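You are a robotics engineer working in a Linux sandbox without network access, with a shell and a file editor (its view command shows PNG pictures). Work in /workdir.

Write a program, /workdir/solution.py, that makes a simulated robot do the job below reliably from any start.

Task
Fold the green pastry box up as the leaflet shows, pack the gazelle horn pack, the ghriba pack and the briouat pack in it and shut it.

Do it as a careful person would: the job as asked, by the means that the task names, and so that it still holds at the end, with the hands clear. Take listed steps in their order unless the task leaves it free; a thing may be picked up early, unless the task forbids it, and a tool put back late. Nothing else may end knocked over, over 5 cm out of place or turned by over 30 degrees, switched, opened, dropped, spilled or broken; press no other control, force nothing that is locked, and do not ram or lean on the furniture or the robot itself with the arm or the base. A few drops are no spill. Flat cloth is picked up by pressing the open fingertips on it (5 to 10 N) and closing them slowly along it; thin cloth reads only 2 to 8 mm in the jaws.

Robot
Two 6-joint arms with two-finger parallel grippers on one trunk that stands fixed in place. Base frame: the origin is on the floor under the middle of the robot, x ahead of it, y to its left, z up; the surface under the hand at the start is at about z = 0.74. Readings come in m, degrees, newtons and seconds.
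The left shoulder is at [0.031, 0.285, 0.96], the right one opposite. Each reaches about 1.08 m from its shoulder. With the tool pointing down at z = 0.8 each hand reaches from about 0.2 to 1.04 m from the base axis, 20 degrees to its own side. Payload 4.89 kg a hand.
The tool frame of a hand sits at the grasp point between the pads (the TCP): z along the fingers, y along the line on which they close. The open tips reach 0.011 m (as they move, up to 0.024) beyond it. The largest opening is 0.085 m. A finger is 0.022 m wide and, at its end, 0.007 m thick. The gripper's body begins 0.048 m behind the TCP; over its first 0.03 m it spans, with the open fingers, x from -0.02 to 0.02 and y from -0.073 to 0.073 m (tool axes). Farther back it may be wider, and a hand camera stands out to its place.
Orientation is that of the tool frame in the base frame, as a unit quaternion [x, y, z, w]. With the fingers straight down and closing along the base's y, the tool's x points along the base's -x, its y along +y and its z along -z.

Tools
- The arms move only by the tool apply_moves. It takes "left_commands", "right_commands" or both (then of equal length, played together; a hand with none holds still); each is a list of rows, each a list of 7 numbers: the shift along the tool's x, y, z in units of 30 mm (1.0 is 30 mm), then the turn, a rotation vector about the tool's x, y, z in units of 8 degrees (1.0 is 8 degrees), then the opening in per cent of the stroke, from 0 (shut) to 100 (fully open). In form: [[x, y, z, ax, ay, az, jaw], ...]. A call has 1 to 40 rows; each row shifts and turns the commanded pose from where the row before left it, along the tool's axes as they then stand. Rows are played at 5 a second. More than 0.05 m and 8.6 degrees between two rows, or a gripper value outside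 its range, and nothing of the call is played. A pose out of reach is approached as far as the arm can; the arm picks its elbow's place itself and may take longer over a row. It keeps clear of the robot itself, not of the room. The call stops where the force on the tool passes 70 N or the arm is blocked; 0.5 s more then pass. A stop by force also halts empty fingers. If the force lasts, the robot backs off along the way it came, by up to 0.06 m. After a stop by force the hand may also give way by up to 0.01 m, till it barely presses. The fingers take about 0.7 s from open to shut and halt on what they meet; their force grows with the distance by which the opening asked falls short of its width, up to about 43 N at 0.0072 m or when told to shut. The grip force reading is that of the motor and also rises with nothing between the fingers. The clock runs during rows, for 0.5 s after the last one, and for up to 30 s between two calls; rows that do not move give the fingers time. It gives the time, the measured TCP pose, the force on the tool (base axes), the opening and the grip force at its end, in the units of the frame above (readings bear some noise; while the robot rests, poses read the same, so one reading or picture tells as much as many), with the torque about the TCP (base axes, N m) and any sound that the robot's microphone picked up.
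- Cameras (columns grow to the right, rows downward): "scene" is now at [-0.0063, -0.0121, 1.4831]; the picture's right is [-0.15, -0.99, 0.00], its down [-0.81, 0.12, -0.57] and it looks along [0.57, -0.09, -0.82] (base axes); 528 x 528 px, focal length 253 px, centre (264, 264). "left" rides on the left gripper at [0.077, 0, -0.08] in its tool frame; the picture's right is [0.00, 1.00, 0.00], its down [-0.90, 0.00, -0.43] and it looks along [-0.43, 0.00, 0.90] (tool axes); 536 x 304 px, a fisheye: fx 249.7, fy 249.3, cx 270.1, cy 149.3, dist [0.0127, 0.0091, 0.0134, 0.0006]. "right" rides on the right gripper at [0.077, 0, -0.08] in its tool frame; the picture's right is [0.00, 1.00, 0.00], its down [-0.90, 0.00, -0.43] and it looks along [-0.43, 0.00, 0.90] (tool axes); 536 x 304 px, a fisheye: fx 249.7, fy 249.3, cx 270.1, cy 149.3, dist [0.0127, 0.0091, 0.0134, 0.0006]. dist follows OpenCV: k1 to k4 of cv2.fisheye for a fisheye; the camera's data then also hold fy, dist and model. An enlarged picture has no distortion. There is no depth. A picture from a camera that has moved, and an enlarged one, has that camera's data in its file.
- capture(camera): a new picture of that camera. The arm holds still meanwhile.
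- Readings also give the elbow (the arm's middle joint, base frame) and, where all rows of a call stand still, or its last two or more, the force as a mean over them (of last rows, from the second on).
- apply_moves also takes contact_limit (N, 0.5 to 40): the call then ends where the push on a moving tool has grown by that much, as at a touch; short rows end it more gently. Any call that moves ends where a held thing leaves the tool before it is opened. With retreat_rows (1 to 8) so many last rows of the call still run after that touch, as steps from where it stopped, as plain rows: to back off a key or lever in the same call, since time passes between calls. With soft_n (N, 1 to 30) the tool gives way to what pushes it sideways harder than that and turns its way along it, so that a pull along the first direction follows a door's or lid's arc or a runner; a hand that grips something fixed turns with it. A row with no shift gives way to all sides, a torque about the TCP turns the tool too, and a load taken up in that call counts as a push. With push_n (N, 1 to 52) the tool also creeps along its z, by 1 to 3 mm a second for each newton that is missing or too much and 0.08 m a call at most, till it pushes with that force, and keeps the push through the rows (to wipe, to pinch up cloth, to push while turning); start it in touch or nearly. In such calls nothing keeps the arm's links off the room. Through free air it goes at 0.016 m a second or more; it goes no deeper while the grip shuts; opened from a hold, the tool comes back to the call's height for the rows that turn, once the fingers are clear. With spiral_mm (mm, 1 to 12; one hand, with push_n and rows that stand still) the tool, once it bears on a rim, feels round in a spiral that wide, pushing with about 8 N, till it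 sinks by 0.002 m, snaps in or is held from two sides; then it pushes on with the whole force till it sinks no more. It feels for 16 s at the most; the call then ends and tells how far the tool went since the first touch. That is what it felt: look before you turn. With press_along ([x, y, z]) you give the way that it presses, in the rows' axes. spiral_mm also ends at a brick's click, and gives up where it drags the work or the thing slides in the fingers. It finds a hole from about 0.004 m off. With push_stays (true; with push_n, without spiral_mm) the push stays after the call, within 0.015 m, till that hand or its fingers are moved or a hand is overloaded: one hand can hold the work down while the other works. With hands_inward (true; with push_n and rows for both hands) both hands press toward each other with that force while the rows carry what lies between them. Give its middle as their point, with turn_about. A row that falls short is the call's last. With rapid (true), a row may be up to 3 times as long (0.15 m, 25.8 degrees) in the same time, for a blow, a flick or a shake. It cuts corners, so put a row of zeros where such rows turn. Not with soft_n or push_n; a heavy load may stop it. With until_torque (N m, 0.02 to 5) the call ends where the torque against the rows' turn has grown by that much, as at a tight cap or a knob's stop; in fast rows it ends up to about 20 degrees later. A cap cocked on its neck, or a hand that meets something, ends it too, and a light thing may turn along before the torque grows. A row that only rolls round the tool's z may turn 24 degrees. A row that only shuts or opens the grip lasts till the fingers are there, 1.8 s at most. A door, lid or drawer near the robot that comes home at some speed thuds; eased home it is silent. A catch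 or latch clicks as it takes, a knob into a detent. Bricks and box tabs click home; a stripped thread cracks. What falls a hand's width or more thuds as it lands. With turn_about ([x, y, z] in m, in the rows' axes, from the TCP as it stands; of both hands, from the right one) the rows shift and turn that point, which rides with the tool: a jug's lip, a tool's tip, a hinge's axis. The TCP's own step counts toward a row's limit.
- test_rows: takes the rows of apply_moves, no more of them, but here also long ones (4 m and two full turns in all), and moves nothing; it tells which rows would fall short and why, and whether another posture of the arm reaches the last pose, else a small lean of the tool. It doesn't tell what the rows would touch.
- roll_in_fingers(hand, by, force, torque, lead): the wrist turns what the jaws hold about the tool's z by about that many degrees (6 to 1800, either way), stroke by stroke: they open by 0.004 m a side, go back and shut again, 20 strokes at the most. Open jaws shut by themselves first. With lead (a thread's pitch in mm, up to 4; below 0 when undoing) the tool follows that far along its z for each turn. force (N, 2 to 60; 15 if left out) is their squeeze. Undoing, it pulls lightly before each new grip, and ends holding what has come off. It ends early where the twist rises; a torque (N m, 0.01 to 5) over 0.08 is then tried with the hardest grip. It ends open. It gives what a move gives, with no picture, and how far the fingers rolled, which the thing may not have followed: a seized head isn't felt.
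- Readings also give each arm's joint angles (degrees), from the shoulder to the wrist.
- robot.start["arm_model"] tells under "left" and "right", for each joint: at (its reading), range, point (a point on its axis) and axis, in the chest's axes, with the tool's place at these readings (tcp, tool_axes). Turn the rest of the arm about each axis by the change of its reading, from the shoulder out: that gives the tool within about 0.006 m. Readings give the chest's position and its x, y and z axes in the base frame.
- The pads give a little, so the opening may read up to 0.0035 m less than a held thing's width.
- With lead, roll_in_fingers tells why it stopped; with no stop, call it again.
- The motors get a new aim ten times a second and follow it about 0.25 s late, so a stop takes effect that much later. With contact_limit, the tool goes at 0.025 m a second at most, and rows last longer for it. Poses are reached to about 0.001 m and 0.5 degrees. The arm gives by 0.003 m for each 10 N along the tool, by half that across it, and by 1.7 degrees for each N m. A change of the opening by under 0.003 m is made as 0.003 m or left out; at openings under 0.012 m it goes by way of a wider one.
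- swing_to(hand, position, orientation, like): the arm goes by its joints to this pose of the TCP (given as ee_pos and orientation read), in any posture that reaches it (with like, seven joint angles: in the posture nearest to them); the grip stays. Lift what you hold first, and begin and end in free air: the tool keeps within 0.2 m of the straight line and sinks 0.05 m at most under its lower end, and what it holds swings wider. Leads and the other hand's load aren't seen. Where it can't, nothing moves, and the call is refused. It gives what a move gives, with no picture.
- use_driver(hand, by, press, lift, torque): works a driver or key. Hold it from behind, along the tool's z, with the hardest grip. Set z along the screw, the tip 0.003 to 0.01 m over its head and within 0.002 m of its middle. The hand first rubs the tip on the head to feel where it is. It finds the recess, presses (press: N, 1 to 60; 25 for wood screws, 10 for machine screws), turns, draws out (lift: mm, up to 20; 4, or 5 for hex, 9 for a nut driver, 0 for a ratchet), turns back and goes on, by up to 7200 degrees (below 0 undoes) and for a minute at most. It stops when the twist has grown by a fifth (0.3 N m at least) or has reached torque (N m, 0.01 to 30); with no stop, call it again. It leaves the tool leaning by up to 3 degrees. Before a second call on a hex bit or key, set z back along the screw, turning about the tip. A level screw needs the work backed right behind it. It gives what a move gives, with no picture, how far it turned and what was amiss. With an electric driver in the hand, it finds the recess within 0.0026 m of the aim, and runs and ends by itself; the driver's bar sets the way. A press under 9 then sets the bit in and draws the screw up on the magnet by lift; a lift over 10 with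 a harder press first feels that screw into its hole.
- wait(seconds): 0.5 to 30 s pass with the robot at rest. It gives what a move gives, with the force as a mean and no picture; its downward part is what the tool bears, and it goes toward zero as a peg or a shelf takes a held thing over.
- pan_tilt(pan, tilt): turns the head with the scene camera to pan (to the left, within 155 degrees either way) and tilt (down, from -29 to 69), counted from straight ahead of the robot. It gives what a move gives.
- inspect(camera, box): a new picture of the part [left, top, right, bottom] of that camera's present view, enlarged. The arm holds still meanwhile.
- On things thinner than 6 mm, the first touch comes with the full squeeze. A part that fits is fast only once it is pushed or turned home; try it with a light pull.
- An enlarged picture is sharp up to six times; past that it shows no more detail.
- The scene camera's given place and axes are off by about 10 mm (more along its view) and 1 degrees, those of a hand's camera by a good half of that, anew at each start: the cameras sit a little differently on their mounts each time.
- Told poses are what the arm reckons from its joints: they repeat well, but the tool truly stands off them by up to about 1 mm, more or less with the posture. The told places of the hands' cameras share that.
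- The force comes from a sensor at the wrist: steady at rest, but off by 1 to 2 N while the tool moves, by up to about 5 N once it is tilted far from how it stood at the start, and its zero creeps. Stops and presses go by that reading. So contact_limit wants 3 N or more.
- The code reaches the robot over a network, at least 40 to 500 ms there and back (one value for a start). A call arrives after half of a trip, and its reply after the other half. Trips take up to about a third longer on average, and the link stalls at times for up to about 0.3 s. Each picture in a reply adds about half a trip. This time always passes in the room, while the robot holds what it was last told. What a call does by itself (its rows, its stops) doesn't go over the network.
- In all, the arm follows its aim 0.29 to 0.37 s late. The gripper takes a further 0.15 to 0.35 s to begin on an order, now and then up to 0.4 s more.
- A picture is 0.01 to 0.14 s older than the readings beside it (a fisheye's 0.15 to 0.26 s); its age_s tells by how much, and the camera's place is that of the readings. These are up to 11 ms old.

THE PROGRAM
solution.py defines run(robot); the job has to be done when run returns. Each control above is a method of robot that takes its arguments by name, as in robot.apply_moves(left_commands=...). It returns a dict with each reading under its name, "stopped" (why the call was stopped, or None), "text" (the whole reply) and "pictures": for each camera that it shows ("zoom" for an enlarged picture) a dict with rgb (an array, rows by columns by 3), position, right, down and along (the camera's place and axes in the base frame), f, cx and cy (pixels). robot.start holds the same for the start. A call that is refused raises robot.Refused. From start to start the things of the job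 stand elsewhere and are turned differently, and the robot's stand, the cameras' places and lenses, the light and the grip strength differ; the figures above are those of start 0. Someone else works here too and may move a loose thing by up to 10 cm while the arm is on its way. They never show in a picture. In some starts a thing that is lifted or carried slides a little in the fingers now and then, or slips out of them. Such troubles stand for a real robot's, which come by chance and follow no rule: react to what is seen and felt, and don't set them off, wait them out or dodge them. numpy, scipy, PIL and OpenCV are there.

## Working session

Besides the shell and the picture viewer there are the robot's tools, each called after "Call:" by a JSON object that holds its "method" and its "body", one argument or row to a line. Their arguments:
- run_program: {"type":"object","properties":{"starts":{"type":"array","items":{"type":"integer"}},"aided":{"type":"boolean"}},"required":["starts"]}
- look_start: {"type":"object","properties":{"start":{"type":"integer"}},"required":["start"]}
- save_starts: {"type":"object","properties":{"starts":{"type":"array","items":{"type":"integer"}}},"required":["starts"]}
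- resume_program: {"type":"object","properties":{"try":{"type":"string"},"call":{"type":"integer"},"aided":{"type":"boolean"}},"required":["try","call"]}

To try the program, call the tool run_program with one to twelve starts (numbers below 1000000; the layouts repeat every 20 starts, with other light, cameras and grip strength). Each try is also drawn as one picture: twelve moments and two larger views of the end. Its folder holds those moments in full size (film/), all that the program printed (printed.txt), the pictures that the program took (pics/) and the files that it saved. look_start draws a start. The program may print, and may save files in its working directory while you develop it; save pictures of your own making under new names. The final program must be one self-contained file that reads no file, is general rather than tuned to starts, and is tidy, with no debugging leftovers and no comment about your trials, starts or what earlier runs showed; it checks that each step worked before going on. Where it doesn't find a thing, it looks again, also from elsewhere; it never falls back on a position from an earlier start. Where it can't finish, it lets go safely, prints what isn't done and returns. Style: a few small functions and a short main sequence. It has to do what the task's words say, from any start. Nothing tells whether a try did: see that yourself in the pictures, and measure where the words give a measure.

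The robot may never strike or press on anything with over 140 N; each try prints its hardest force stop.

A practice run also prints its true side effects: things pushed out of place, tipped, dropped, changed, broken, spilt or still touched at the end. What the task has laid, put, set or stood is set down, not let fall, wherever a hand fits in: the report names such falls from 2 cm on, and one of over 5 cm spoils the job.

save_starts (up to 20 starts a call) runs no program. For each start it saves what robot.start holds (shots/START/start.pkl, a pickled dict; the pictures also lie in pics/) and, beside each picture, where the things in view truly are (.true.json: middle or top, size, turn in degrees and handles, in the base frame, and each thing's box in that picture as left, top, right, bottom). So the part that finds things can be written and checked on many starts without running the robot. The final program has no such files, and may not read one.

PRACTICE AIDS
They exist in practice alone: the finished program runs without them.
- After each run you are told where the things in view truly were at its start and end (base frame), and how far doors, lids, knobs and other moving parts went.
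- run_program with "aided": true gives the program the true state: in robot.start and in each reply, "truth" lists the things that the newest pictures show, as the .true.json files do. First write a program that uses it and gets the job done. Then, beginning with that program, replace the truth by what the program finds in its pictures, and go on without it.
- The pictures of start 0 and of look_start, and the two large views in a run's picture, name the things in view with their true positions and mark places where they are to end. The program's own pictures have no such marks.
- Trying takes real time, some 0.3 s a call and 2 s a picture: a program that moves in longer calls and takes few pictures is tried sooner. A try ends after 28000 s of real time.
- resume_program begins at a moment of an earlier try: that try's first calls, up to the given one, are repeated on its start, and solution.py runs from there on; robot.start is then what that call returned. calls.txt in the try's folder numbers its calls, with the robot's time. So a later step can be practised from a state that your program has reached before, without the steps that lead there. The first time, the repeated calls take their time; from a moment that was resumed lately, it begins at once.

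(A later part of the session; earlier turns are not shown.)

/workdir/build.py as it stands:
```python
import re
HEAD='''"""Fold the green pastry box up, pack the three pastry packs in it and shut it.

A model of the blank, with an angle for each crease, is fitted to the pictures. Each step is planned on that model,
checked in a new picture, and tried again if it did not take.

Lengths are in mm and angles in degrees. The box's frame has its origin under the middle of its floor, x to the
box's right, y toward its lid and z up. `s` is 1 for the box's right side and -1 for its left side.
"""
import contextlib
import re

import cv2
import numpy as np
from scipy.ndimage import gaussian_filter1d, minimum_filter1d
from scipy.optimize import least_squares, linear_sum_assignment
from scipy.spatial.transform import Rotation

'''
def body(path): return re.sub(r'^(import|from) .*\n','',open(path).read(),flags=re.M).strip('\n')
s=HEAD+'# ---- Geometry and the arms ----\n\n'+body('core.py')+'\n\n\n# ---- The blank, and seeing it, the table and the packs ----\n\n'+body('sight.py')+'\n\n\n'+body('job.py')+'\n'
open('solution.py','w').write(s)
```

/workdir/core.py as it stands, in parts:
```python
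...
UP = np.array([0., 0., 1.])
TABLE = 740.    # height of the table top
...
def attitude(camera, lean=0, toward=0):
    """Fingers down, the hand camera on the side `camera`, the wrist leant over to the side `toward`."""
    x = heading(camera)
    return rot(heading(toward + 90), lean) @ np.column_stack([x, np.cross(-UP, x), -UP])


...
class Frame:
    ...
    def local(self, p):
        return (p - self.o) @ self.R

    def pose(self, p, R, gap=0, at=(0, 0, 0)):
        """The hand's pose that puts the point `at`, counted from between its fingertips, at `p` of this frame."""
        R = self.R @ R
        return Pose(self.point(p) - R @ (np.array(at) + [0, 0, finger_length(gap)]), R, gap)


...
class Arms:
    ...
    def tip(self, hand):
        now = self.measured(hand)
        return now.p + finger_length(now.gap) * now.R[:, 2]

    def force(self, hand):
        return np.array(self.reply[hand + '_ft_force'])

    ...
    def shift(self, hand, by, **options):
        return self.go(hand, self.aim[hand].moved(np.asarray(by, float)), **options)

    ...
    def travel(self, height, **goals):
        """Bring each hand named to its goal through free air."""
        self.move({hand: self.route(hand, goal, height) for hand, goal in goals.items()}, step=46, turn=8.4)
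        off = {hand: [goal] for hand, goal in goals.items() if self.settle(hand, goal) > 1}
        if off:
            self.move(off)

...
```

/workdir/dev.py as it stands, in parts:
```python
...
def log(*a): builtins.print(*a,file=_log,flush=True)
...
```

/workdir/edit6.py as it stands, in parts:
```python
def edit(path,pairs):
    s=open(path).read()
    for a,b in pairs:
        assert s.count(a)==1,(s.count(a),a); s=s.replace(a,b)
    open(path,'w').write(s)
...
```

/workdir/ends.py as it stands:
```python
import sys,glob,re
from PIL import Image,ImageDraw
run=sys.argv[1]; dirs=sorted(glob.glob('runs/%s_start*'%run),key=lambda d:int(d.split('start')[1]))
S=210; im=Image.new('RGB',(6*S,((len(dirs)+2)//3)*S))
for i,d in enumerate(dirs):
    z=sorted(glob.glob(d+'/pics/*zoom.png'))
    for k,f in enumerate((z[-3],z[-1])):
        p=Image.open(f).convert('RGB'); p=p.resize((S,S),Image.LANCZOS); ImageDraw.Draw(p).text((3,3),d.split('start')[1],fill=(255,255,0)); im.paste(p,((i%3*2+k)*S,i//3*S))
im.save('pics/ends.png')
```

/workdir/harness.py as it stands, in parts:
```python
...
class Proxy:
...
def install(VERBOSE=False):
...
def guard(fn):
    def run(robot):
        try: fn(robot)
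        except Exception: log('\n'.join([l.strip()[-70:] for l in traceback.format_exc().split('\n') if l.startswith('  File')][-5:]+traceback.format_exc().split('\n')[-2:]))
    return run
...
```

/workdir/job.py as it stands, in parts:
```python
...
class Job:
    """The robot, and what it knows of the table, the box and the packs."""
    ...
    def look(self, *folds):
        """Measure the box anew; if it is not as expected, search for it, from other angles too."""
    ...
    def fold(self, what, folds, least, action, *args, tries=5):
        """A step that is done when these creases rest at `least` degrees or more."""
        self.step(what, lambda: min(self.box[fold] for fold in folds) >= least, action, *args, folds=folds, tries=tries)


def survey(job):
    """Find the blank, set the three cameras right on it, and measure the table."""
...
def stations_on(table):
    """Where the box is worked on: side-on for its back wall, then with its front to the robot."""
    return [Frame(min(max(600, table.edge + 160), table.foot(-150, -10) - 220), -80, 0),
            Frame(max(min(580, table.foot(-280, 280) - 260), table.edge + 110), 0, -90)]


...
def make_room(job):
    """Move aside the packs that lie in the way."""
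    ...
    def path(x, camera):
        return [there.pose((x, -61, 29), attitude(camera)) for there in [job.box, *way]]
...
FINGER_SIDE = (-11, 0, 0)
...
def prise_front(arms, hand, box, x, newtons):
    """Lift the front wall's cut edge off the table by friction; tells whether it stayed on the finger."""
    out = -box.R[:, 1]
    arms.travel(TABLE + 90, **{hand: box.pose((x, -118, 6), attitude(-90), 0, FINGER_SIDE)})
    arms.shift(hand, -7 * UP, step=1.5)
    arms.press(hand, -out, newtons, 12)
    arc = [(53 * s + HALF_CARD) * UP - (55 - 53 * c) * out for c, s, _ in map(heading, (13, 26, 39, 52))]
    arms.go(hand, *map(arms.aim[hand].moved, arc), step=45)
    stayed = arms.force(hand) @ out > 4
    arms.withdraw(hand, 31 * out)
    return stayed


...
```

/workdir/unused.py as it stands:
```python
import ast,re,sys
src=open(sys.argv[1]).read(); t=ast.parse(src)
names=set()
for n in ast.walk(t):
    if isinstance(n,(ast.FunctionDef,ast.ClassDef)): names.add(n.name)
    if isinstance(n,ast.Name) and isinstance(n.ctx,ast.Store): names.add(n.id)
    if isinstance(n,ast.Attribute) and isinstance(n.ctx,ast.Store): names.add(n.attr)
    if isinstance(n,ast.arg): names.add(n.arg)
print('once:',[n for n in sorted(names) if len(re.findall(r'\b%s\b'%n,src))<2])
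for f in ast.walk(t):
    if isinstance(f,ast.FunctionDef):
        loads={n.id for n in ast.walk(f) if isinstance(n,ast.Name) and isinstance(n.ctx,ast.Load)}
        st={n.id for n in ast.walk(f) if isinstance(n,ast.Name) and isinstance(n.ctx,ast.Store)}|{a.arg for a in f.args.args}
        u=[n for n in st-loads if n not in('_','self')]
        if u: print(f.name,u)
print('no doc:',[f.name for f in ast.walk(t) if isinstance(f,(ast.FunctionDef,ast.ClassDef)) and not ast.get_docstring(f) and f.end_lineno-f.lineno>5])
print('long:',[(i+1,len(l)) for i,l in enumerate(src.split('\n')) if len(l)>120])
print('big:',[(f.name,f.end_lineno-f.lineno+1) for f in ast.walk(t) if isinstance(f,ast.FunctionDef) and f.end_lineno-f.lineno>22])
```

```bash
cd /workdir
python3 ends.py 078; for s in 73 81; do echo == $s; awk '{printf "%s:%s:%s ", $1,$2,substr($4,1,4)} NR==135{exit}' runs/078_start$s/calls.txt | cut -c1-2600; echo; done
```

```text
== 73
1:2.9:appl 2:4.0:pan_ 3:5.6:wait 4:5.6:capt 5:6.2:insp 6:10.4:appl 7:11.3:appl 8:12.3:wait 9:12.4:capt 10:17.7:appl 11:18.6:appl 12:19.7:wait 13:19.8:capt 14:23.5:appl 15:24.4:appl 16:28.5:appl 17:29.4:appl 18:30.4:wait 19:30.5:capt 20:35.8:appl 21:36.9:wait 22:37.0:capt 23:40.3:appl 24:41.2:appl 25:43.1:pan_ 26:44.7:wait 27:44.8:capt 28:44.9:insp 29:46.2:pan_ 30:47.8:wait 31:47.9:capt 32:48.0:insp 33:48.2:insp 34:48.4:insp 35:52.8:appl 36:53.8:wait 37:53.9:capt 38:55.5:appl 39:57.2:appl 40:59.2:appl 41:60.6:appl 42:64.2:appl 43:65.5:appl 44:66.8:appl 45:69.7:appl 46:70.6:appl 47:71.6:pan_ 48:73.2:wait 49:73.3:capt 50:73.5:insp 51:73.6:insp 52:73.8:insp 53:76.7:appl 54:77.5:appl 55:78.7:wait 56:78.8:capt 57:80.4:appl 58:82.1:appl 59:84.2:appl 60:85.4:appl 61:87.9:appl 62:88.8:appl 63:90.7:appl 64:92.0:appl 65:93.2:appl 66:96.1:appl 67:97.0:appl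 68:98.1:pan_ 69:99.6:wait 70:99.7:capt 71:99.9:insp 72:100.1:insp 73:100.2:insp 74:100.4:insp 75:106.3:appl 76:107.2:appl 77:107.3:insp 78:108.5:appl 79:112.0:appl 80:113.8:appl 81:117.1:appl 82:118.0:appl 83:119.7:appl 84:120.8:appl 85:122.5:appl 86:123.8:appl 87:125.1:appl 88:126.3:appl 89:132.4:appl 90:133.3:appl 91:133.4:insp 92:140.3:appl 93:141.2:appl 94:141.2:insp 95:142.4:appl 96:145.2:appl 97:147.2:appl 98:150.6:appl 99:151.5:appl 100:153.2:appl 101:156.3:appl 102:157.8:appl 103:158.8:appl 104:160.7:appl 105:161.6:appl 106:166.1:appl 107:191.7:wait 108:193.9:appl 109:196.1:appl 110:197.2:appl 111:198.1:appl 112:204.2:appl 113:205.1:appl 114:205.2:insp 115:207.5:pan_ 116:209.1:wait 117:209.2:capt 118:209.3:insp 119:209.5:insp 120:209.7:insp 121:209.9:insp 122:214.9:appl 123:215.8:appl 124:215.8:insp 125:217.2:appl 126:218.7:appl 127:222.4:appl 128:223.3:appl 129:224.8:appl 130:226.0:appl 131:229.5:appl 132:230.4:appl 133:230.5:insp 134:234.4:appl 135:235.6:appl 

== 81
1:2.6:appl 2:3.8:appl 3:5.2:pan_ 4:7.1:wait 5:7.5:capt 6:8.5:insp 7:13.1:appl 8:14.3:appl 9:15.6:wait 10:16.0:capt 11:21.8:appl 12:22.9:appl 13:24.3:wait 14:24.7:capt 15:28.2:appl 16:29.4:appl 17:33.8:appl 18:35.0:appl 19:36.4:wait 20:36.7:capt 21:42.5:appl 22:43.7:appl 23:45.0:wait 24:45.4:capt 25:50.0:appl 26:51.2:appl 27:53.5:pan_ 28:55.4:wait 29:55.8:capt 30:56.3:insp 31:58.0:pan_ 32:59.9:wait 33:60.3:capt 34:60.9:insp 35:61.5:insp 36:62.1:insp 37:66.6:appl 38:67.8:appl 39:69.1:wait 40:69.5:capt 41:71.5:appl 42:73.5:appl 43:75.1:appl 44:76.7:appl 45:78.5:appl 46:79.7:appl 47:81.8:appl 48:83.4:appl 49:85.0:appl 50:89.2:appl 51:90.6:pan_ 52:92.4:wait 53:92.8:capt 54:93.4:insp 55:94.0:insp 56:94.7:insp 57:98.3:appl 58:99.5:appl 59:100.9:wait 60:101.2:capt 61:103.3:appl 62:105.3:appl 63:107.1:appl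 64:108.6:appl 65:112.2:appl 66:113.4:appl 67:115.6:appl 68:117.2:appl 69:118.8:appl 70:122.2:appl 71:123.3:appl 72:124.7:pan_ 73:126.6:wait 74:126.9:capt 75:127.5:insp 76:128.2:insp 77:128.8:insp 78:129.4:insp 79:135.6:appl 80:136.7:appl 81:137.1:insp 82:138.7:appl 83:141.9:appl 84:144.1:appl 85:147.2:appl 86:148.4:appl 87:150.4:appl 88:151.8:appl 89:153.4:appl 90:155.0:appl 91:156.5:appl 92:158.1:appl 93:164.3:appl 94:165.5:appl 95:165.9:insp 96:173.0:appl 97:174.2:appl 98:174.5:insp 99:176.1:appl 100:179.3:appl 101:181.5:appl 102:185.5:appl 103:186.7:appl 104:188.7:appl 105:190.1:appl 106:191.8:appl 107:193.4:appl 108:195.0:appl 109:196.6:appl 110:202.8:appl 111:204.1:appl 112:204.5:insp 113:211.7:appl 114:212.9:appl 115:213.2:insp 116:214.9:appl 117:218.1:appl 118:220.2:appl 119:223.2:appl 120:224.4:appl 121:226.4:appl 122:229.8:appl 123:231.6:appl 124:232.9:appl 125:235.1:appl 126:236.3:appl 127:241.1:appl 128:267.0:wait 129:269.8:appl 130:271.3:appl 131:272.8:appl 132:274.1:appl 133:280.3:appl 134:281.5:appl 135:281.9:insp 
```

View /workdir/pics/ends.png

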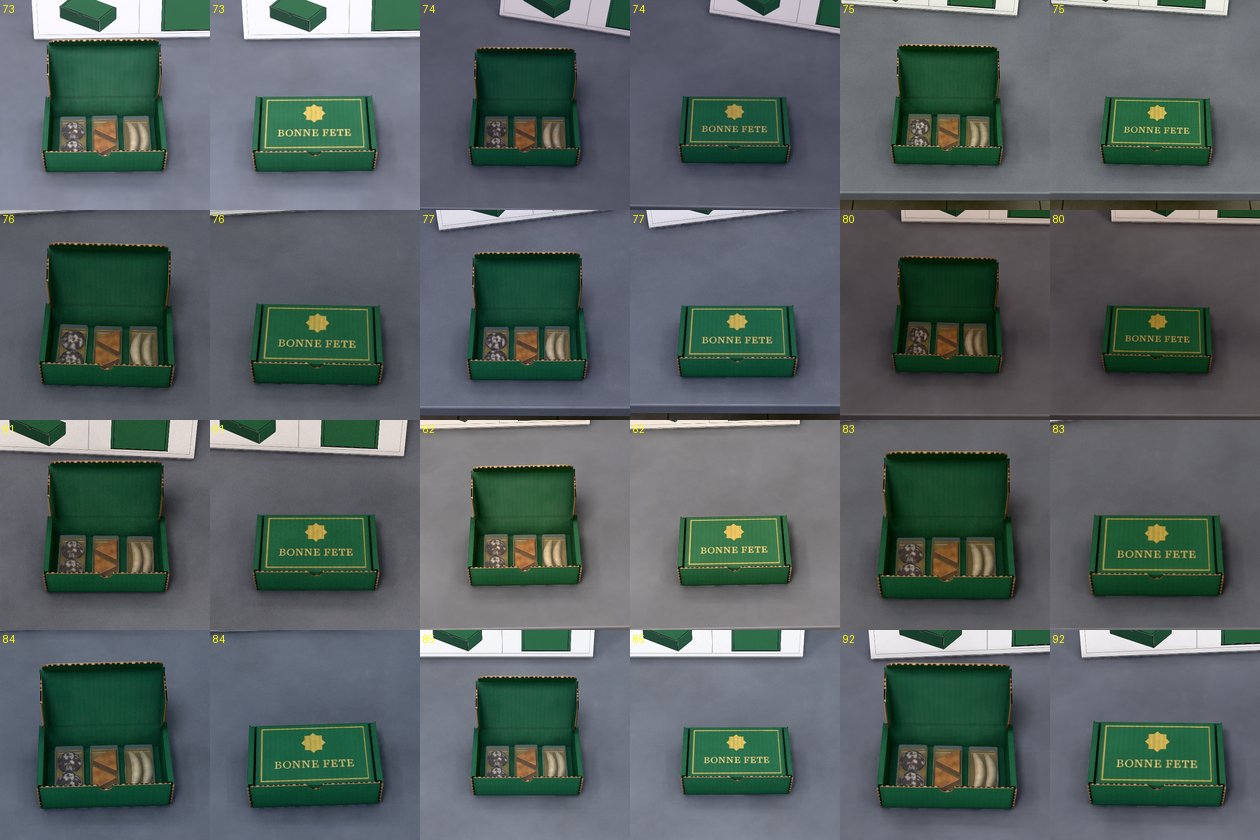

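```bash
cd /workdir && python3 - <<'E'
from edit6 import edit
edit('job.py',[('''    arms.travel(TABLE + 90, **{hand: box.pose((x, -118, 6), attitude(-90), 0, FINGER_SIDE)})
    arms.shift(hand, -7 * UP, step=1.5)
''','''    above, *path = [box.pose((x, y, z), attitude(-90), 0, FINGER_SIDE) for y, z in ((-118, 6), (-118, -1), (-112, -1))]
    arms.travel(TABLE + 90, **{hand: above})
    arms.go(hand, *path, step=1.5)
''')])
E
cat > solution.py <<'E'
import sys; sys.path.insert(0,'/workdir'); import harness as H, job as J
from harness import *
install()
pf=J.prise_front
def pf2(arms,hand,box,x,newtons):
    go=arms.go; rec=[]
    def go2(h,*p,**k):
        r=go(h,*p,**k); rec.append('%s%s'%(box.local(arms.tip(h)).round(1)[1:],(arms.force(h)@box.R).round()[1:])); return r
    arms.go=go2
    try: r=pf(arms,hand,box,x,newtons)
    finally: del arms.go; log('  prise',hand,newtons,*rec[:3])
    log('  stayed',r); return r
J.prise_front=pf2
def go(robot):
    job=Job(Proxy(robot)); J.survey(job); job.stations=stations_on(job.table); J.make_room(job); job.look()
    job.fold('raising the front wall', ['front'], 81, J.raise_front)
run=guard(go)
E
```

```text
(no output)
```

Call:
{"method": "run_program", "body": {
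  "starts": [73,81,48,50,69,66],
  "aided": true
}}

```text
start 73: the program ran to its end; ended at 150 s after 78 calls; force stops 0; side effects: none; picture: runs/079_start73/film.png
truly, at the start (base frame, m): green pastry box middle [0.507, -0.073, 0.741], turned -70.0 degrees; gazelle horn pack middle [0.467, -0.406, 0.749], turned 89.0 degrees; green pastry box inside top [0.511, -0.072, 0.743], turned -70.0 degrees; ghriba pack middle [0.648, 0.233, 0.749], turned -16.0 degrees; briouat pack middle [0.699, -0.435, 0.749], turned -89.0 degrees; green pastry box left back ear middle [0.545, 0.069, 0.741], turned to 0.0 degrees (shut 90.0, open 0.0); green pastry box left lid wing middle [0.631, 0.085, 0.741], turned to 0.0 degrees (shut 90.0, open 0.0); green pastry box left wall top middle [0.454, 0.072, 0.741], turned to 0.0 degrees (shut 90.0, open 0.0); green pastry box left outer wall middle [0.464, 0.044, 0.741], turned to -0.0 degrees (shut 90.0, open 0.0); green pastry box left inner wall middle [0.444, 0.1, 0.741], turned to 0.0 degrees (shut 90.0, open 0.0); green pastry box back wall middle [0.587, -0.044, 0.741], turned to -0.0 degrees (shut 90.0, open 0.0); green pastry box lid middle [0.666, -0.015, 0.741], turned to -0.0 degrees (shut 90.0, open 0.0); green pastry box right inner wall middle [0.57, -0.246, 0.741], turned to 0.0 degrees (shut 90.0, open 0.0); green pastry box left front ear middle [0.386, 0.012, 0.741], turned to -0.0 degrees (shut 90.0, open 0.0); green pastry box right wall top middle [0.56, -0.219, 0.741], turned to 0.0 degrees (shut 90.0, open 0.0); green pastry box tuck flap middle [0.742, 0.012, 0.741], turned to -0.0 degrees (shut 90.0, open 0.0)
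truly, at the end (base frame, m): green pastry box middle [0.507, -0.074, 0.742], turned -70.0 degrees; gazelle horn pack middle [0.467, -0.406, 0.749], turned 89.0 degrees; green pastry box inside top [0.511, -0.072, 0.743], turned -70.0 degrees; ghriba pack middle [0.669, 0.36, 0.749], turned 120.0 degrees; briouat pack middle [0.699, -0.435, 0.749], turned -89.0 degrees; green pastry box right front ear middle [0.486, -0.209, 0.767], turned to -14.6 degrees (shut 90.0, open 0.0); green pastry box right inner wall middle [0.57, -0.247, 0.742], turned to -0.0 degrees (shut 90.0, open 0.0); green pastry box right wall top middle [0.56, -0.219, 0.742], turned to -0.0 degrees (shut 90.0, open 0.0); green pastry box right outer wall middle [0.55, -0.191, 0.742], turned to 0.1 degrees (shut 90.0, open 0.0); green pastry box front wall middle [0.451, -0.094, 0.768], turned to 87.9 degrees (shut 90.0, open 0.0)
truly, parts that move: green pastry box left back ear turns from 90 (shut) to 0 (open) degrees: 0 at the start, 0 to 0 on the way, 0 at the end; green pastry box left lid wing turns from 90 (shut) to 0 (open) degrees: 0 at the start, 0 to 0 on the way, 0 at the end; green pastry box left wall top turns from 90 (shut) to 0 (open) degrees: 0 at the start, 0 to 0 on the way, 0 at the end; green pastry box left outer wall turns from 90 (shut) to 0 (open) degrees: -0 at the start, -0 to -0 on the way, 0 at the end; green pastry box left inner wall turns from 90 (shut) to 0 (open) degrees: 0 at the start, 0 to 0 on the way, 0 at the end; green pastry box back wall turns from 90 (shut) to 0 (open) degrees: -0 at the start, -0 to -0 on the way, 0 at the end; green pastry box lid turns from 90 (shut) to 0 (open) degrees: -0 at the start, -0 to -0 on the way, -0 at the end; green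 pastry box right inner wall turns from 90 (shut) to 0 (open) degrees: 0 at the start, 0 to 0 on the way, -0 at the end

start 81: the program ran to its end; ended at 210 s after 102 calls; force stops 0; side effects: none; picture: runs/079_start81/film.png
truly, at the start (base frame, m): green pastry box middle [0.534, 0.151, 0.741], turned -120.0 degrees; gazelle horn pack middle [0.538, -0.117, 0.749], turned 115.0 degrees; green pastry box inside top [0.538, 0.149, 0.743], turned -120.0 degrees; ghriba pack middle [0.449, 0.4, 0.749], turned -121.0 degrees; briouat pack middle [0.491, -0.308, 0.749], turned -1.0 degrees; green pastry box left front ear middle [0.522, 0.297, 0.741], turned to -0.0 degrees (shut 90.0, open 0.0); green pastry box left wall top middle [0.612, 0.285, 0.741], turned to 0.0 degrees (shut 90.0, open 0.0); green pastry box left inner wall middle [0.626, 0.31, 0.741], turned to 0.0 degrees (shut 90.0, open 0.0); green pastry box left outer wall middle [0.597, 0.259, 0.741], turned to -0.0 degrees (shut 90.0, open 0.0); green pastry box front wall middle [0.46, 0.193, 0.741], turned to 0.0 degrees (shut 90.0, open 0.0); green pastry box right lid wing middle [0.63, -0.027, 0.741], turned to 0.0 degrees (shut 90.0, open 0.0); green pastry box left back ear middle [0.668, 0.213, 0.741], turned to 0.0 degrees (shut 90.0, open 0.0); green pastry box right back ear middle [0.547, 0.004, 0.741], turned to 0.0 degrees (shut 90.0, open 0.0); green pastry box right inner wall middle [0.443, -0.009, 0.741], turned to 0.0 degrees (shut 90.0, open 0.0); green pastry box back wall middle [0.609, 0.108, 0.741], turned to -0.0 degrees (shut 90.0, open 0.0); green pastry box right wall top middle [0.457, 0.016, 0.741], turned to 0.0 degrees (shut 90.0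, open 0.0)
truly, at the end (base frame, m): green pastry box middle [0.534, 0.152, 0.742], turned -120.0 degrees; gazelle horn pack middle [0.614, -0.354, 0.749], turned 40.0 degrees; green pastry box inside top [0.538, 0.15, 0.743], turned -120.0 degrees; ghriba pack middle [0.449, 0.4, 0.749], turned -121.0 degrees; briouat pack middle [0.491, -0.351, 0.749], turned 11.0 degrees; green pastry box left front ear middle [0.536, 0.289, 0.766], turned to -14.6 degrees (shut 90.0, open 0.0); green pastry box left inner wall middle [0.626, 0.311, 0.742], turned to -0.0 degrees (shut 90.0, open 0.0); green pastry box left wall top middle [0.611, 0.286, 0.742], turned to -0.0 degrees (shut 90.0, open 0.0); green pastry box left outer wall middle [0.596, 0.26, 0.742], turned to 0.1 degrees (shut 90.0, open 0.0); green pastry box front wall middle [0.482, 0.181, 0.768], turned to 87.9 degrees (shut 90.0, open 0.0); green pastry box left back ear middle [0.667, 0.214, 0.742], turned to 0.0 degrees (shut 90.0, open 0.0)
truly, parts that move: green pastry box left front ear turns from 90 (shut) to 0 (open) degrees: -0 at the start, -30.1 to -0 on the way, -14.6 at the end; green pastry box left wall top turns from 90 (shut) to 0 (open) degrees: 0 at the start, 0 to 0 on the way, -0 at the end; green pastry box left inner wall turns from 90 (shut) to 0 (open) degrees: 0 at the start, 0 to 0 on the way, -0 at the end; green pastry box left outer wall turns from 90 (shut) to 0 (open) degrees: -0 at the start, -0 to 0.1 on the way, 0.1 at the end; green pastry box front wall turns from 90 (shut) to 0 (open) degrees: 0 at the start, 0 to 147.2 on the way, 87.9 at the end; green pastry box right lid wing turns from 90 (shut) to 0 (open) degrees: 0 at the start, 0 to 0 on the way, 0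 at the end; green pastry box left back ear turns from 90 (shut) to 0 (open) degrees: 0 at the start, 0 to 0 on the way, 0 at the end; green pastry box right back ear turns from 90 (shut) to 0 (open) degrees: 0 at the start, 0 to 0 on the way, 0 at the end

start 48: the program ran to its end; ended at 249 s after 122 calls; force stops 0; side effects: none; picture: runs/079_start48/film.png
truly, at the start (base frame, m): green pastry box middle [0.633, -0.065, 0.741], turned 4.0 degrees; gazelle horn pack middle [0.583, -0.269, 0.749], turned 110.0 degrees; green pastry box inside top [0.633, -0.061, 0.743], turned 4.0 degrees; ghriba pack middle [0.459, 0.311, 0.749], turned 177.0 degrees; briouat pack middle [0.775, -0.252, 0.749], turned -153.0 degrees; green pastry box left lid wing middle [0.516, 0.099, 0.741], turned to 0.0 degrees (shut 90.0, open 0.0); green pastry box lid middle [0.622, 0.104, 0.741], turned to -0.0 degrees (shut 90.0, open 0.0); green pastry box tuck flap middle [0.617, 0.184, 0.741], turned to -0.0 degrees (shut 90.0, open 0.0); green pastry box left back ear middle [0.507, 0.011, 0.741], turned to 0.0 degrees (shut 90.0, open 0.0); green pastry box back wall middle [0.628, 0.02, 0.741], turned to -0.0 degrees (shut 90.0, open 0.0); green pastry box right lid wing middle [0.728, 0.112, 0.741], turned to 0.0 degrees (shut 90.0, open 0.0); green pastry box left outer wall middle [0.508, -0.073, 0.741], turned to -0.0 degrees (shut 90.0, open 0.0); green pastry box left wall top middle [0.479, -0.075, 0.741], turned to 0.0 degrees (shut 90.0, open 0.0); green pastry box left inner wall middle [0.449, -0.077, 0.741], turned to 0.0 degrees (shut 90.0, open 0.0); green pastry box right back ear middle [0.748, 0.026, 0.741], turned to 0.0 degrees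 (shut 90.0, open 0.0); green pastry box left front ear middle [0.518, -0.157, 0.741], turned to -0.0 degrees (shut 90.0, open 0.0)
truly, at the end (base frame, m): green pastry box middle [0.634, -0.065, 0.742], turned 4.0 degrees; gazelle horn pack middle [0.582, -0.352, 0.749], turned 30.0 degrees; green pastry box inside top [0.633, -0.061, 0.743], turned 4.0 degrees; ghriba pack middle [0.455, 0.41, 0.749], turned 0.0 degrees; briouat pack middle [0.796, -0.253, 0.749], turned -79.0 degrees; green pastry box left front ear middle [0.518, -0.139, 0.766], turned to -13.3 degrees (shut 90.0, open 0.0); green pastry box tuck flap middle [0.617, 0.184, 0.742], turned to -0.0 degrees (shut 90.0, open 0.0)
truly, parts that move: green pastry box left lid wing turns from 90 (shut) to 0 (open) degrees: 0 at the start, 0 to 0 on the way, 0 at the end; green pastry box lid turns from 90 (shut) to 0 (open) degrees: -0 at the start, -0 to -0 on the way, -0 at the end; green pastry box tuck flap turns from 90 (shut) to 0 (open) degrees: -0 at the start, -0 to -0 on the way, -0 at the end; green pastry box left back ear turns from 90 (shut) to 0 (open) degrees: 0 at the start, 0 to 0 on the way, 0 at the end; green pastry box back wall turns from 90 (shut) to 0 (open) degrees: -0 at the start, -0 to -0 on the way, 0 at the end; green pastry box right lid wing turns from 90 (shut) to 0 (open) degrees: 0 at the start, 0 to 0 on the way, 0 at the end; green pastry box left outer wall turns from 90 (shut) to 0 (open) degrees: -0 at the start, -0 to -0 on the way, 0 at the end; green pastry box left wall top turns from 90 (shut) to 0 (open) degrees: 0 at the start, 0 to 0 on the way, 0 at the end

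start 50: the program ran to its end; ended at 212 s after 119 calls; force stops 0; side effects: none; picture: runs/079_start50/film.png
truly, at the start (base frame, m): green pastry box middle [0.641, 0.066, 0.741], turned 144.0 degrees; gazelle horn pack middle [0.628, -0.284, 0.749], turned -138.0 degrees; green pastry box inside top [0.639, 0.063, 0.743], turned 144.0 degrees; ghriba pack middle [0.556, 0.335, 0.749], turned -158.0 degrees; briouat pack middle [0.716, -0.154, 0.749], turned -96.0 degrees; green pastry box left lid wing middle [0.627, -0.135, 0.741], turned to 0.0 degrees (shut 90.0, open 0.0); green pastry box tuck flap middle [0.494, -0.136, 0.741], turned to -0.0 degrees (shut 90.0, open 0.0); green pastry box lid middle [0.542, -0.071, 0.741], turned to -0.0 degrees (shut 90.0, open 0.0); green pastry box left back ear middle [0.689, -0.073, 0.741], turned to 0.0 degrees (shut 90.0, open 0.0); green pastry box right front ear middle [0.593, 0.205, 0.741], turned to -0.0 degrees (shut 90.0, open 0.0); green pastry box right inner wall middle [0.492, 0.174, 0.741], turned to 0.0 degrees (shut 90.0, open 0.0); green pastry box right wall top middle [0.516, 0.157, 0.741], turned to 0.0 degrees (shut 90.0, open 0.0); green pastry box right outer wall middle [0.54, 0.14, 0.741], turned to -0.0 degrees (shut 90.0, open 0.0); green pastry box back wall middle [0.591, -0.003, 0.741], turned to -0.0 degrees (shut 90.0, open 0.0); green pastry box left outer wall middle [0.742, -0.007, 0.741], turned to -0.0 degrees (shut 90.0, open 0.0); green pastry box left wall top middle [0.766, -0.025, 0.741], turned to 0.0 degrees (shut 90.0, open 0.0)
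truly, at the end (base frame, m): green pastry box middle [0.64, 0.065, 0.742], turned 144.0 degrees; gazelle horn pack middle [0.598, -0.354, 0.749], turned -141.0 degrees; green pastry box inside top [0.638, 0.062, 0.743], turned 144.0 degrees; ghriba pack middle [0.552, 0.444, 0.749], turned -10.0 degrees; briouat pack middle [0.801, -0.244, 0.749], turned -80.0 degrees; green pastry box right front ear middle [0.582, 0.189, 0.766], turned to -13.3 degrees (shut 90.0, open 0.0); green pastry box right inner wall middle [0.491, 0.173, 0.742], turned to -0.0 degrees (shut 90.0, open 0.0); green pastry box right wall top middle [0.515, 0.156, 0.742], turned to -0.0 degrees (shut 90.0, open 0.0); green pastry box tuck flap middle [0.494, -0.137, 0.742], turned to -0.0 degrees (shut 90.0, open 0.0); green pastry box right outer wall middle [0.539, 0.138, 0.742], turned to 0.1 degrees (shut 90.0, open 0.0)
truly, parts that move: green pastry box left lid wing turns from 90 (shut) to 0 (open) degrees: 0 at the start, 0 to 0 on the way, 0 at the end; green pastry box tuck flap turns from 90 (shut) to 0 (open) degrees: -0 at the start, -0 to -0 on the way, -0 at the end; green pastry box lid turns from 90 (shut) to 0 (open) degrees: -0 at the start, -0 to -0 on the way, -0 at the end; green pastry box left back ear turns from 90 (shut) to 0 (open) degrees: 0 at the start, 0 to 0 on the way, 0 at the end; green pastry box right front ear turns from 90 (shut) to 0 (open) degrees: -0 at the start, -27.9 to -0 on the way, -13.3 at the end; green pastry box right inner wall turns from 90 (shut) to 0 (open) degrees: 0 at the start, 0 to 0 on the way, -0 at the end; green pastry box right wall top turns from 90 (shut) to 0 (open) degrees: 0 at the start, 0 to 0 on the way, -0 at the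 end; green pastry box right outer wall turns from 90 (shut) to 0 (open) degrees: -0 at the start, -0 to 0.1 on the way, 0.1 at the end

start 69: the program ran to its end; ended at 171 s after 97 calls; force stops 0; side effects: none; picture: runs/079_start69/film.png
truly, at the start (base frame, m): green pastry box middle [0.458, 0.016, 0.741], turned -60.0 degrees; gazelle horn pack middle [0.669, -0.187, 0.749], turned -135.0 degrees; green pastry box inside top [0.461, 0.018, 0.743], turned -60.0 degrees; ghriba pack middle [0.635, 0.306, 0.749], turned 140.0 degrees; briouat pack middle [0.678, -0.364, 0.749], turned 3.0 degrees; green pastry box left lid wing middle [0.552, 0.194, 0.741], turned to 0.0 degrees (shut 90.0, open 0.0); green pastry box left back ear middle [0.47, 0.162, 0.741], turned to 0.0 degrees (shut 90.0, open 0.0); green pastry box lid middle [0.604, 0.101, 0.741], turned to -0.0 degrees (shut 90.0, open 0.0); green pastry box back wall middle [0.532, 0.059, 0.741], turned to -0.0 degrees (shut 90.0, open 0.0); green pastry box tuck flap middle [0.673, 0.142, 0.741], turned to -0.0 degrees (shut 90.0, open 0.0); green pastry box left outer wall middle [0.395, 0.123, 0.741], turned to -0.0 degrees (shut 90.0, open 0.0); green pastry box left wall top middle [0.38, 0.149, 0.741], turned to 0.0 degrees (shut 90.0, open 0.0); green pastry box left inner wall middle [0.365, 0.175, 0.741], turned to 0.0 degrees (shut 90.0, open 0.0); green pastry box right inner wall middle [0.551, -0.143, 0.741], turned to 0.0 degrees (shut 90.0, open 0.0); green pastry box right lid wing middle [0.659, 0.01, 0.741], turned to 0.0 degrees (shut 90.0, open 0.0); green pastry box right wall top middle [0.536, -0.118, 0.741], turned to 0.0 degrees (shut 90.0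, open 0.0)
truly, at the end (base frame, m): green pastry box middle [0.458, 0.015, 0.742], turned -60.0 degrees; gazelle horn pack middle [0.554, -0.354, 0.749], turned -149.0 degrees; green pastry box inside top [0.461, 0.017, 0.743], turned -60.0 degrees; ghriba pack middle [0.647, 0.394, 0.749], turned 129.0 degrees; briouat pack middle [0.678, -0.364, 0.749], turned 3.0 degrees; green pastry box left lid wing middle [0.552, 0.193, 0.742], turned to -0.0 degrees (shut 90.0, open 0.0); green pastry box left inner wall middle [0.365, 0.174, 0.742], turned to -0.0 degrees (shut 90.0, open 0.0); green pastry box left back ear middle [0.469, 0.162, 0.742], turned to 0.0 degrees (shut 90.0, open 0.0); green pastry box left wall top middle [0.379, 0.149, 0.742], turned to -0.0 degrees (shut 90.0, open 0.0); green pastry box right front ear middle [0.461, -0.122, 0.766], turned to -15.2 degrees (shut 90.0, open 0.0); green pastry box right inner wall middle [0.551, -0.144, 0.742], turned to -0.0 degrees (shut 90.0, open 0.0); green pastry box left outer wall middle [0.394, 0.123, 0.742], turned to 0.0 degrees (shut 90.0, open 0.0)
truly, parts that move: green pastry box left lid wing turns from 90 (shut) to 0 (open) degrees: 0 at the start, 0 to 0 on the way, -0 at the end; green pastry box left back ear turns from 90 (shut) to 0 (open) degrees: 0 at the start, 0 to 0 on the way, 0 at the end; green pastry box lid turns from 90 (shut) to 0 (open) degrees: -0 at the start, -0 to -0 on the way, -0 at the end; green pastry box back wall turns from 90 (shut) to 0 (open) degrees: -0 at the start, -0 to -0 on the way, 0 at the end; green pastry box tuck flap turns from 90 (shut) to 0 (open) degrees: -0 at the start, -0 to -0 on the way, -0 at the end; green pastry box left outer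 wall turns from 90 (shut) to 0 (open) degrees: -0 at the start, -0 to -0 on the way, 0 at the end; green pastry box left wall top turns from 90 (shut) to 0 (open) degrees: 0 at the start, 0 to 0 on the way, -0 at the end; green pastry box left inner wall turns from 90 (shut) to 0 (open) degrees: 0 at the start, 0 to 0 on the way, -0 at the end

start 66: the program ran to its end; ended at 221 s after 134 calls; force stops 0; side effects: none; picture: runs/079_start66/film.png
truly, at the start (base frame, m): green pastry box middle [0.626, 0.1, 0.741], turned -145.0 degrees; gazelle horn pack middle [0.518, -0.272, 0.749], turned -50.0 degrees; green pastry box inside top [0.629, 0.097, 0.743], turned -145.0 degrees; ghriba pack middle [0.647, 0.391, 0.749], turned -100.0 degrees; briouat pack middle [0.632, -0.345, 0.749], turned 177.0 degrees; green pastry box front wall middle [0.578, 0.171, 0.741], turned to 0.0 degrees (shut 90.0, open 0.0); green pastry box right lid wing middle [0.636, -0.101, 0.741], turned to 0.0 degrees (shut 90.0, open 0.0); green pastry box left front ear middle [0.678, 0.238, 0.741], turned to -0.0 degrees (shut 90.0, open 0.0); green pastry box right back ear middle [0.575, -0.038, 0.741], turned to 0.0 degrees (shut 90.0, open 0.0); green pastry box right inner wall middle [0.475, -0.004, 0.741], turned to 0.0 degrees (shut 90.0, open 0.0); green pastry box right front ear middle [0.479, 0.101, 0.741], turned to -0.0 degrees (shut 90.0, open 0.0); green pastry box right wall top middle [0.499, 0.012, 0.741], turned to 0.0 degrees (shut 90.0, open 0.0); green pastry box left outer wall middle [0.729, 0.171, 0.741], turned to -0.0 degrees (shut 90.0, open 0.0); green pastry box right outer wall middle [0.524, 0.029, 0.741], turned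 to -0.0 degrees (shut 90.0, open 0.0); green pastry box left wall top middle [0.754, 0.188, 0.741], turned to 0.0 degrees (shut 90.0, open 0.0); green pastry box lid middle [0.723, -0.039, 0.741], turned to -0.0 degrees (shut 90.0, open 0.0)
truly, at the end (base frame, m): green pastry box middle [0.627, 0.102, 0.742], turned -145.0 degrees; gazelle horn pack middle [0.503, -0.36, 0.749], turned -171.0 degrees; green pastry box inside top [0.629, 0.098, 0.743], turned -145.0 degrees; ghriba pack middle [0.666, 0.458, 0.749], turned -50.0 degrees; briouat pack middle [0.632, -0.345, 0.749], turned 177.0 degrees; green pastry box left front ear middle [0.688, 0.224, 0.766], turned to -14.7 degrees (shut 90.0, open 0.0); green pastry box front wall middle [0.593, 0.151, 0.768], turned to 88.0 degrees (shut 90.0, open 0.0)
truly, parts that move: green pastry box front wall turns from 90 (shut) to 0 (open) degrees: 0 at the start, 0 to 147.3 on the way, 88 at the end; green pastry box right lid wing turns from 90 (shut) to 0 (open) degrees: 0 at the start, 0 to 0 on the way, 0 at the end; green pastry box left front ear turns from 90 (shut) to 0 (open) degrees: -0 at the start, -30.3 to -0 on the way, -14.7 at the end; green pastry box right back ear turns from 90 (shut) to 0 (open) degrees: 0 at the start, 0 to 0.1 on the way, 0.1 at the end; green pastry box right inner wall turns from 90 (shut) to 0 (open) degrees: 0 at the start, 0 to 0 on the way, -0 at the end; green pastry box right front ear turns from 90 (shut) to 0 (open) degrees: -0 at the start, -30.3 to -0 on the way, -14.7 at the end; green pastry box right wall top turns from 90 (shut) to 0 (open) degrees: 0 at the start, 0 to 0 on the way, -0 at the end; green pastry box left outer wall turns from 90 (shut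) to 0 (open) degrees: -0 at the start, -0 to -0 on the way, 0 at the end
moving a pack aside: stopped in row 7 (left hand): the held thing left the tool; the commanded pose 
moving a pack aside: stopped in row 14 (right hand): the held thing left the tool; the commanded pos
```

```bash
cd /workdir && for d in runs/079_*; do echo $d; grep -v packs $d/log.txt | cut -c1-200; done
```

```text
runs/079_start48
front wall @ 99
  prise right 18 [-124.    -0.3][-5.  3.] [-123.9   -0.1][-18.   4.] [-99.9  45. ][-11.   8.]
  stayed True
 122 t249 r258 a1.00 (634,-64,3.6) err 0.3 0.8 -0.4 FW=88
runs/079_start50
front wall @ 97
  prise left 18 [-124.6   -0.4][-4.  3.] [-124.4   -0.2][-21.   1.] [-99.2  45.9][-10.   8.]
  stayed True
 119 t212 r224 a0.99 (639,65,144.2) err 0.4 0.7 0.3 FW=88
runs/079_start66
  > moving a pack aside: stopped in row 7 (left hand): the held thing left the tool; the commanded pose is now the measured one
  > moving a pack aside: stopped in row 14 (right hand): the held thing left the tool; the commanded pose is now the measured one
front wall @ 112
  prise left 18 [-123.5   -0.5][-3.  1.] [-123.4   -0.4][-19.   5.] [-99.6  44.9][-10.   6.]
  stayed True
 134 t221 r229 a0.99 (628,101,-145.5) err -0.2 0.9 -0.5 FW=88/88
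runs/079_start69
front wall @ 75
  prise right 18 [-123.3    0.4][-4.  5.] [-123.2    0.5][-18.  10.] [-99.3  45.4][-13.  11.]
  stayed True
 97 t171 r186 a1.00 (459,15,-59.3) err 0.3 0.6 0.4 FW=88
runs/079_start73
front wall @ 55
  prise right 18 [-123.7   -0. ][-4.  3.] [-123.5    0.1][-17.   8.] [-98.5  45.7][-13.  12.]
  stayed True
 78 t150 r166 a1.00 (509,-73,-70.1) err -0.1 1.7 -0.2 FW=88/88
runs/079_start81
front wall @ 79
  prise left 18 [-123.5    0.2][-3.  6.] [-123.3    0.6][-18.   9.] [-99.   45.7][-15.  12.]
  stayed True
 102 t209 r206 a1.00 (535,152,-120.1) err -0.1 1.0 -0.1 FW=88/88
```

```bash
cd /workdir
python3 build.py && python3 unused.py solution.py && cp solution.py sol_080.py
```

```text
once: ['__getitem__']
no doc: ['put_aside', 'fold_ears', 'fold_walls', 'run', '__init__', '__init__', '__init__', '__init__']
long: []
big: [('move', 24)]
```

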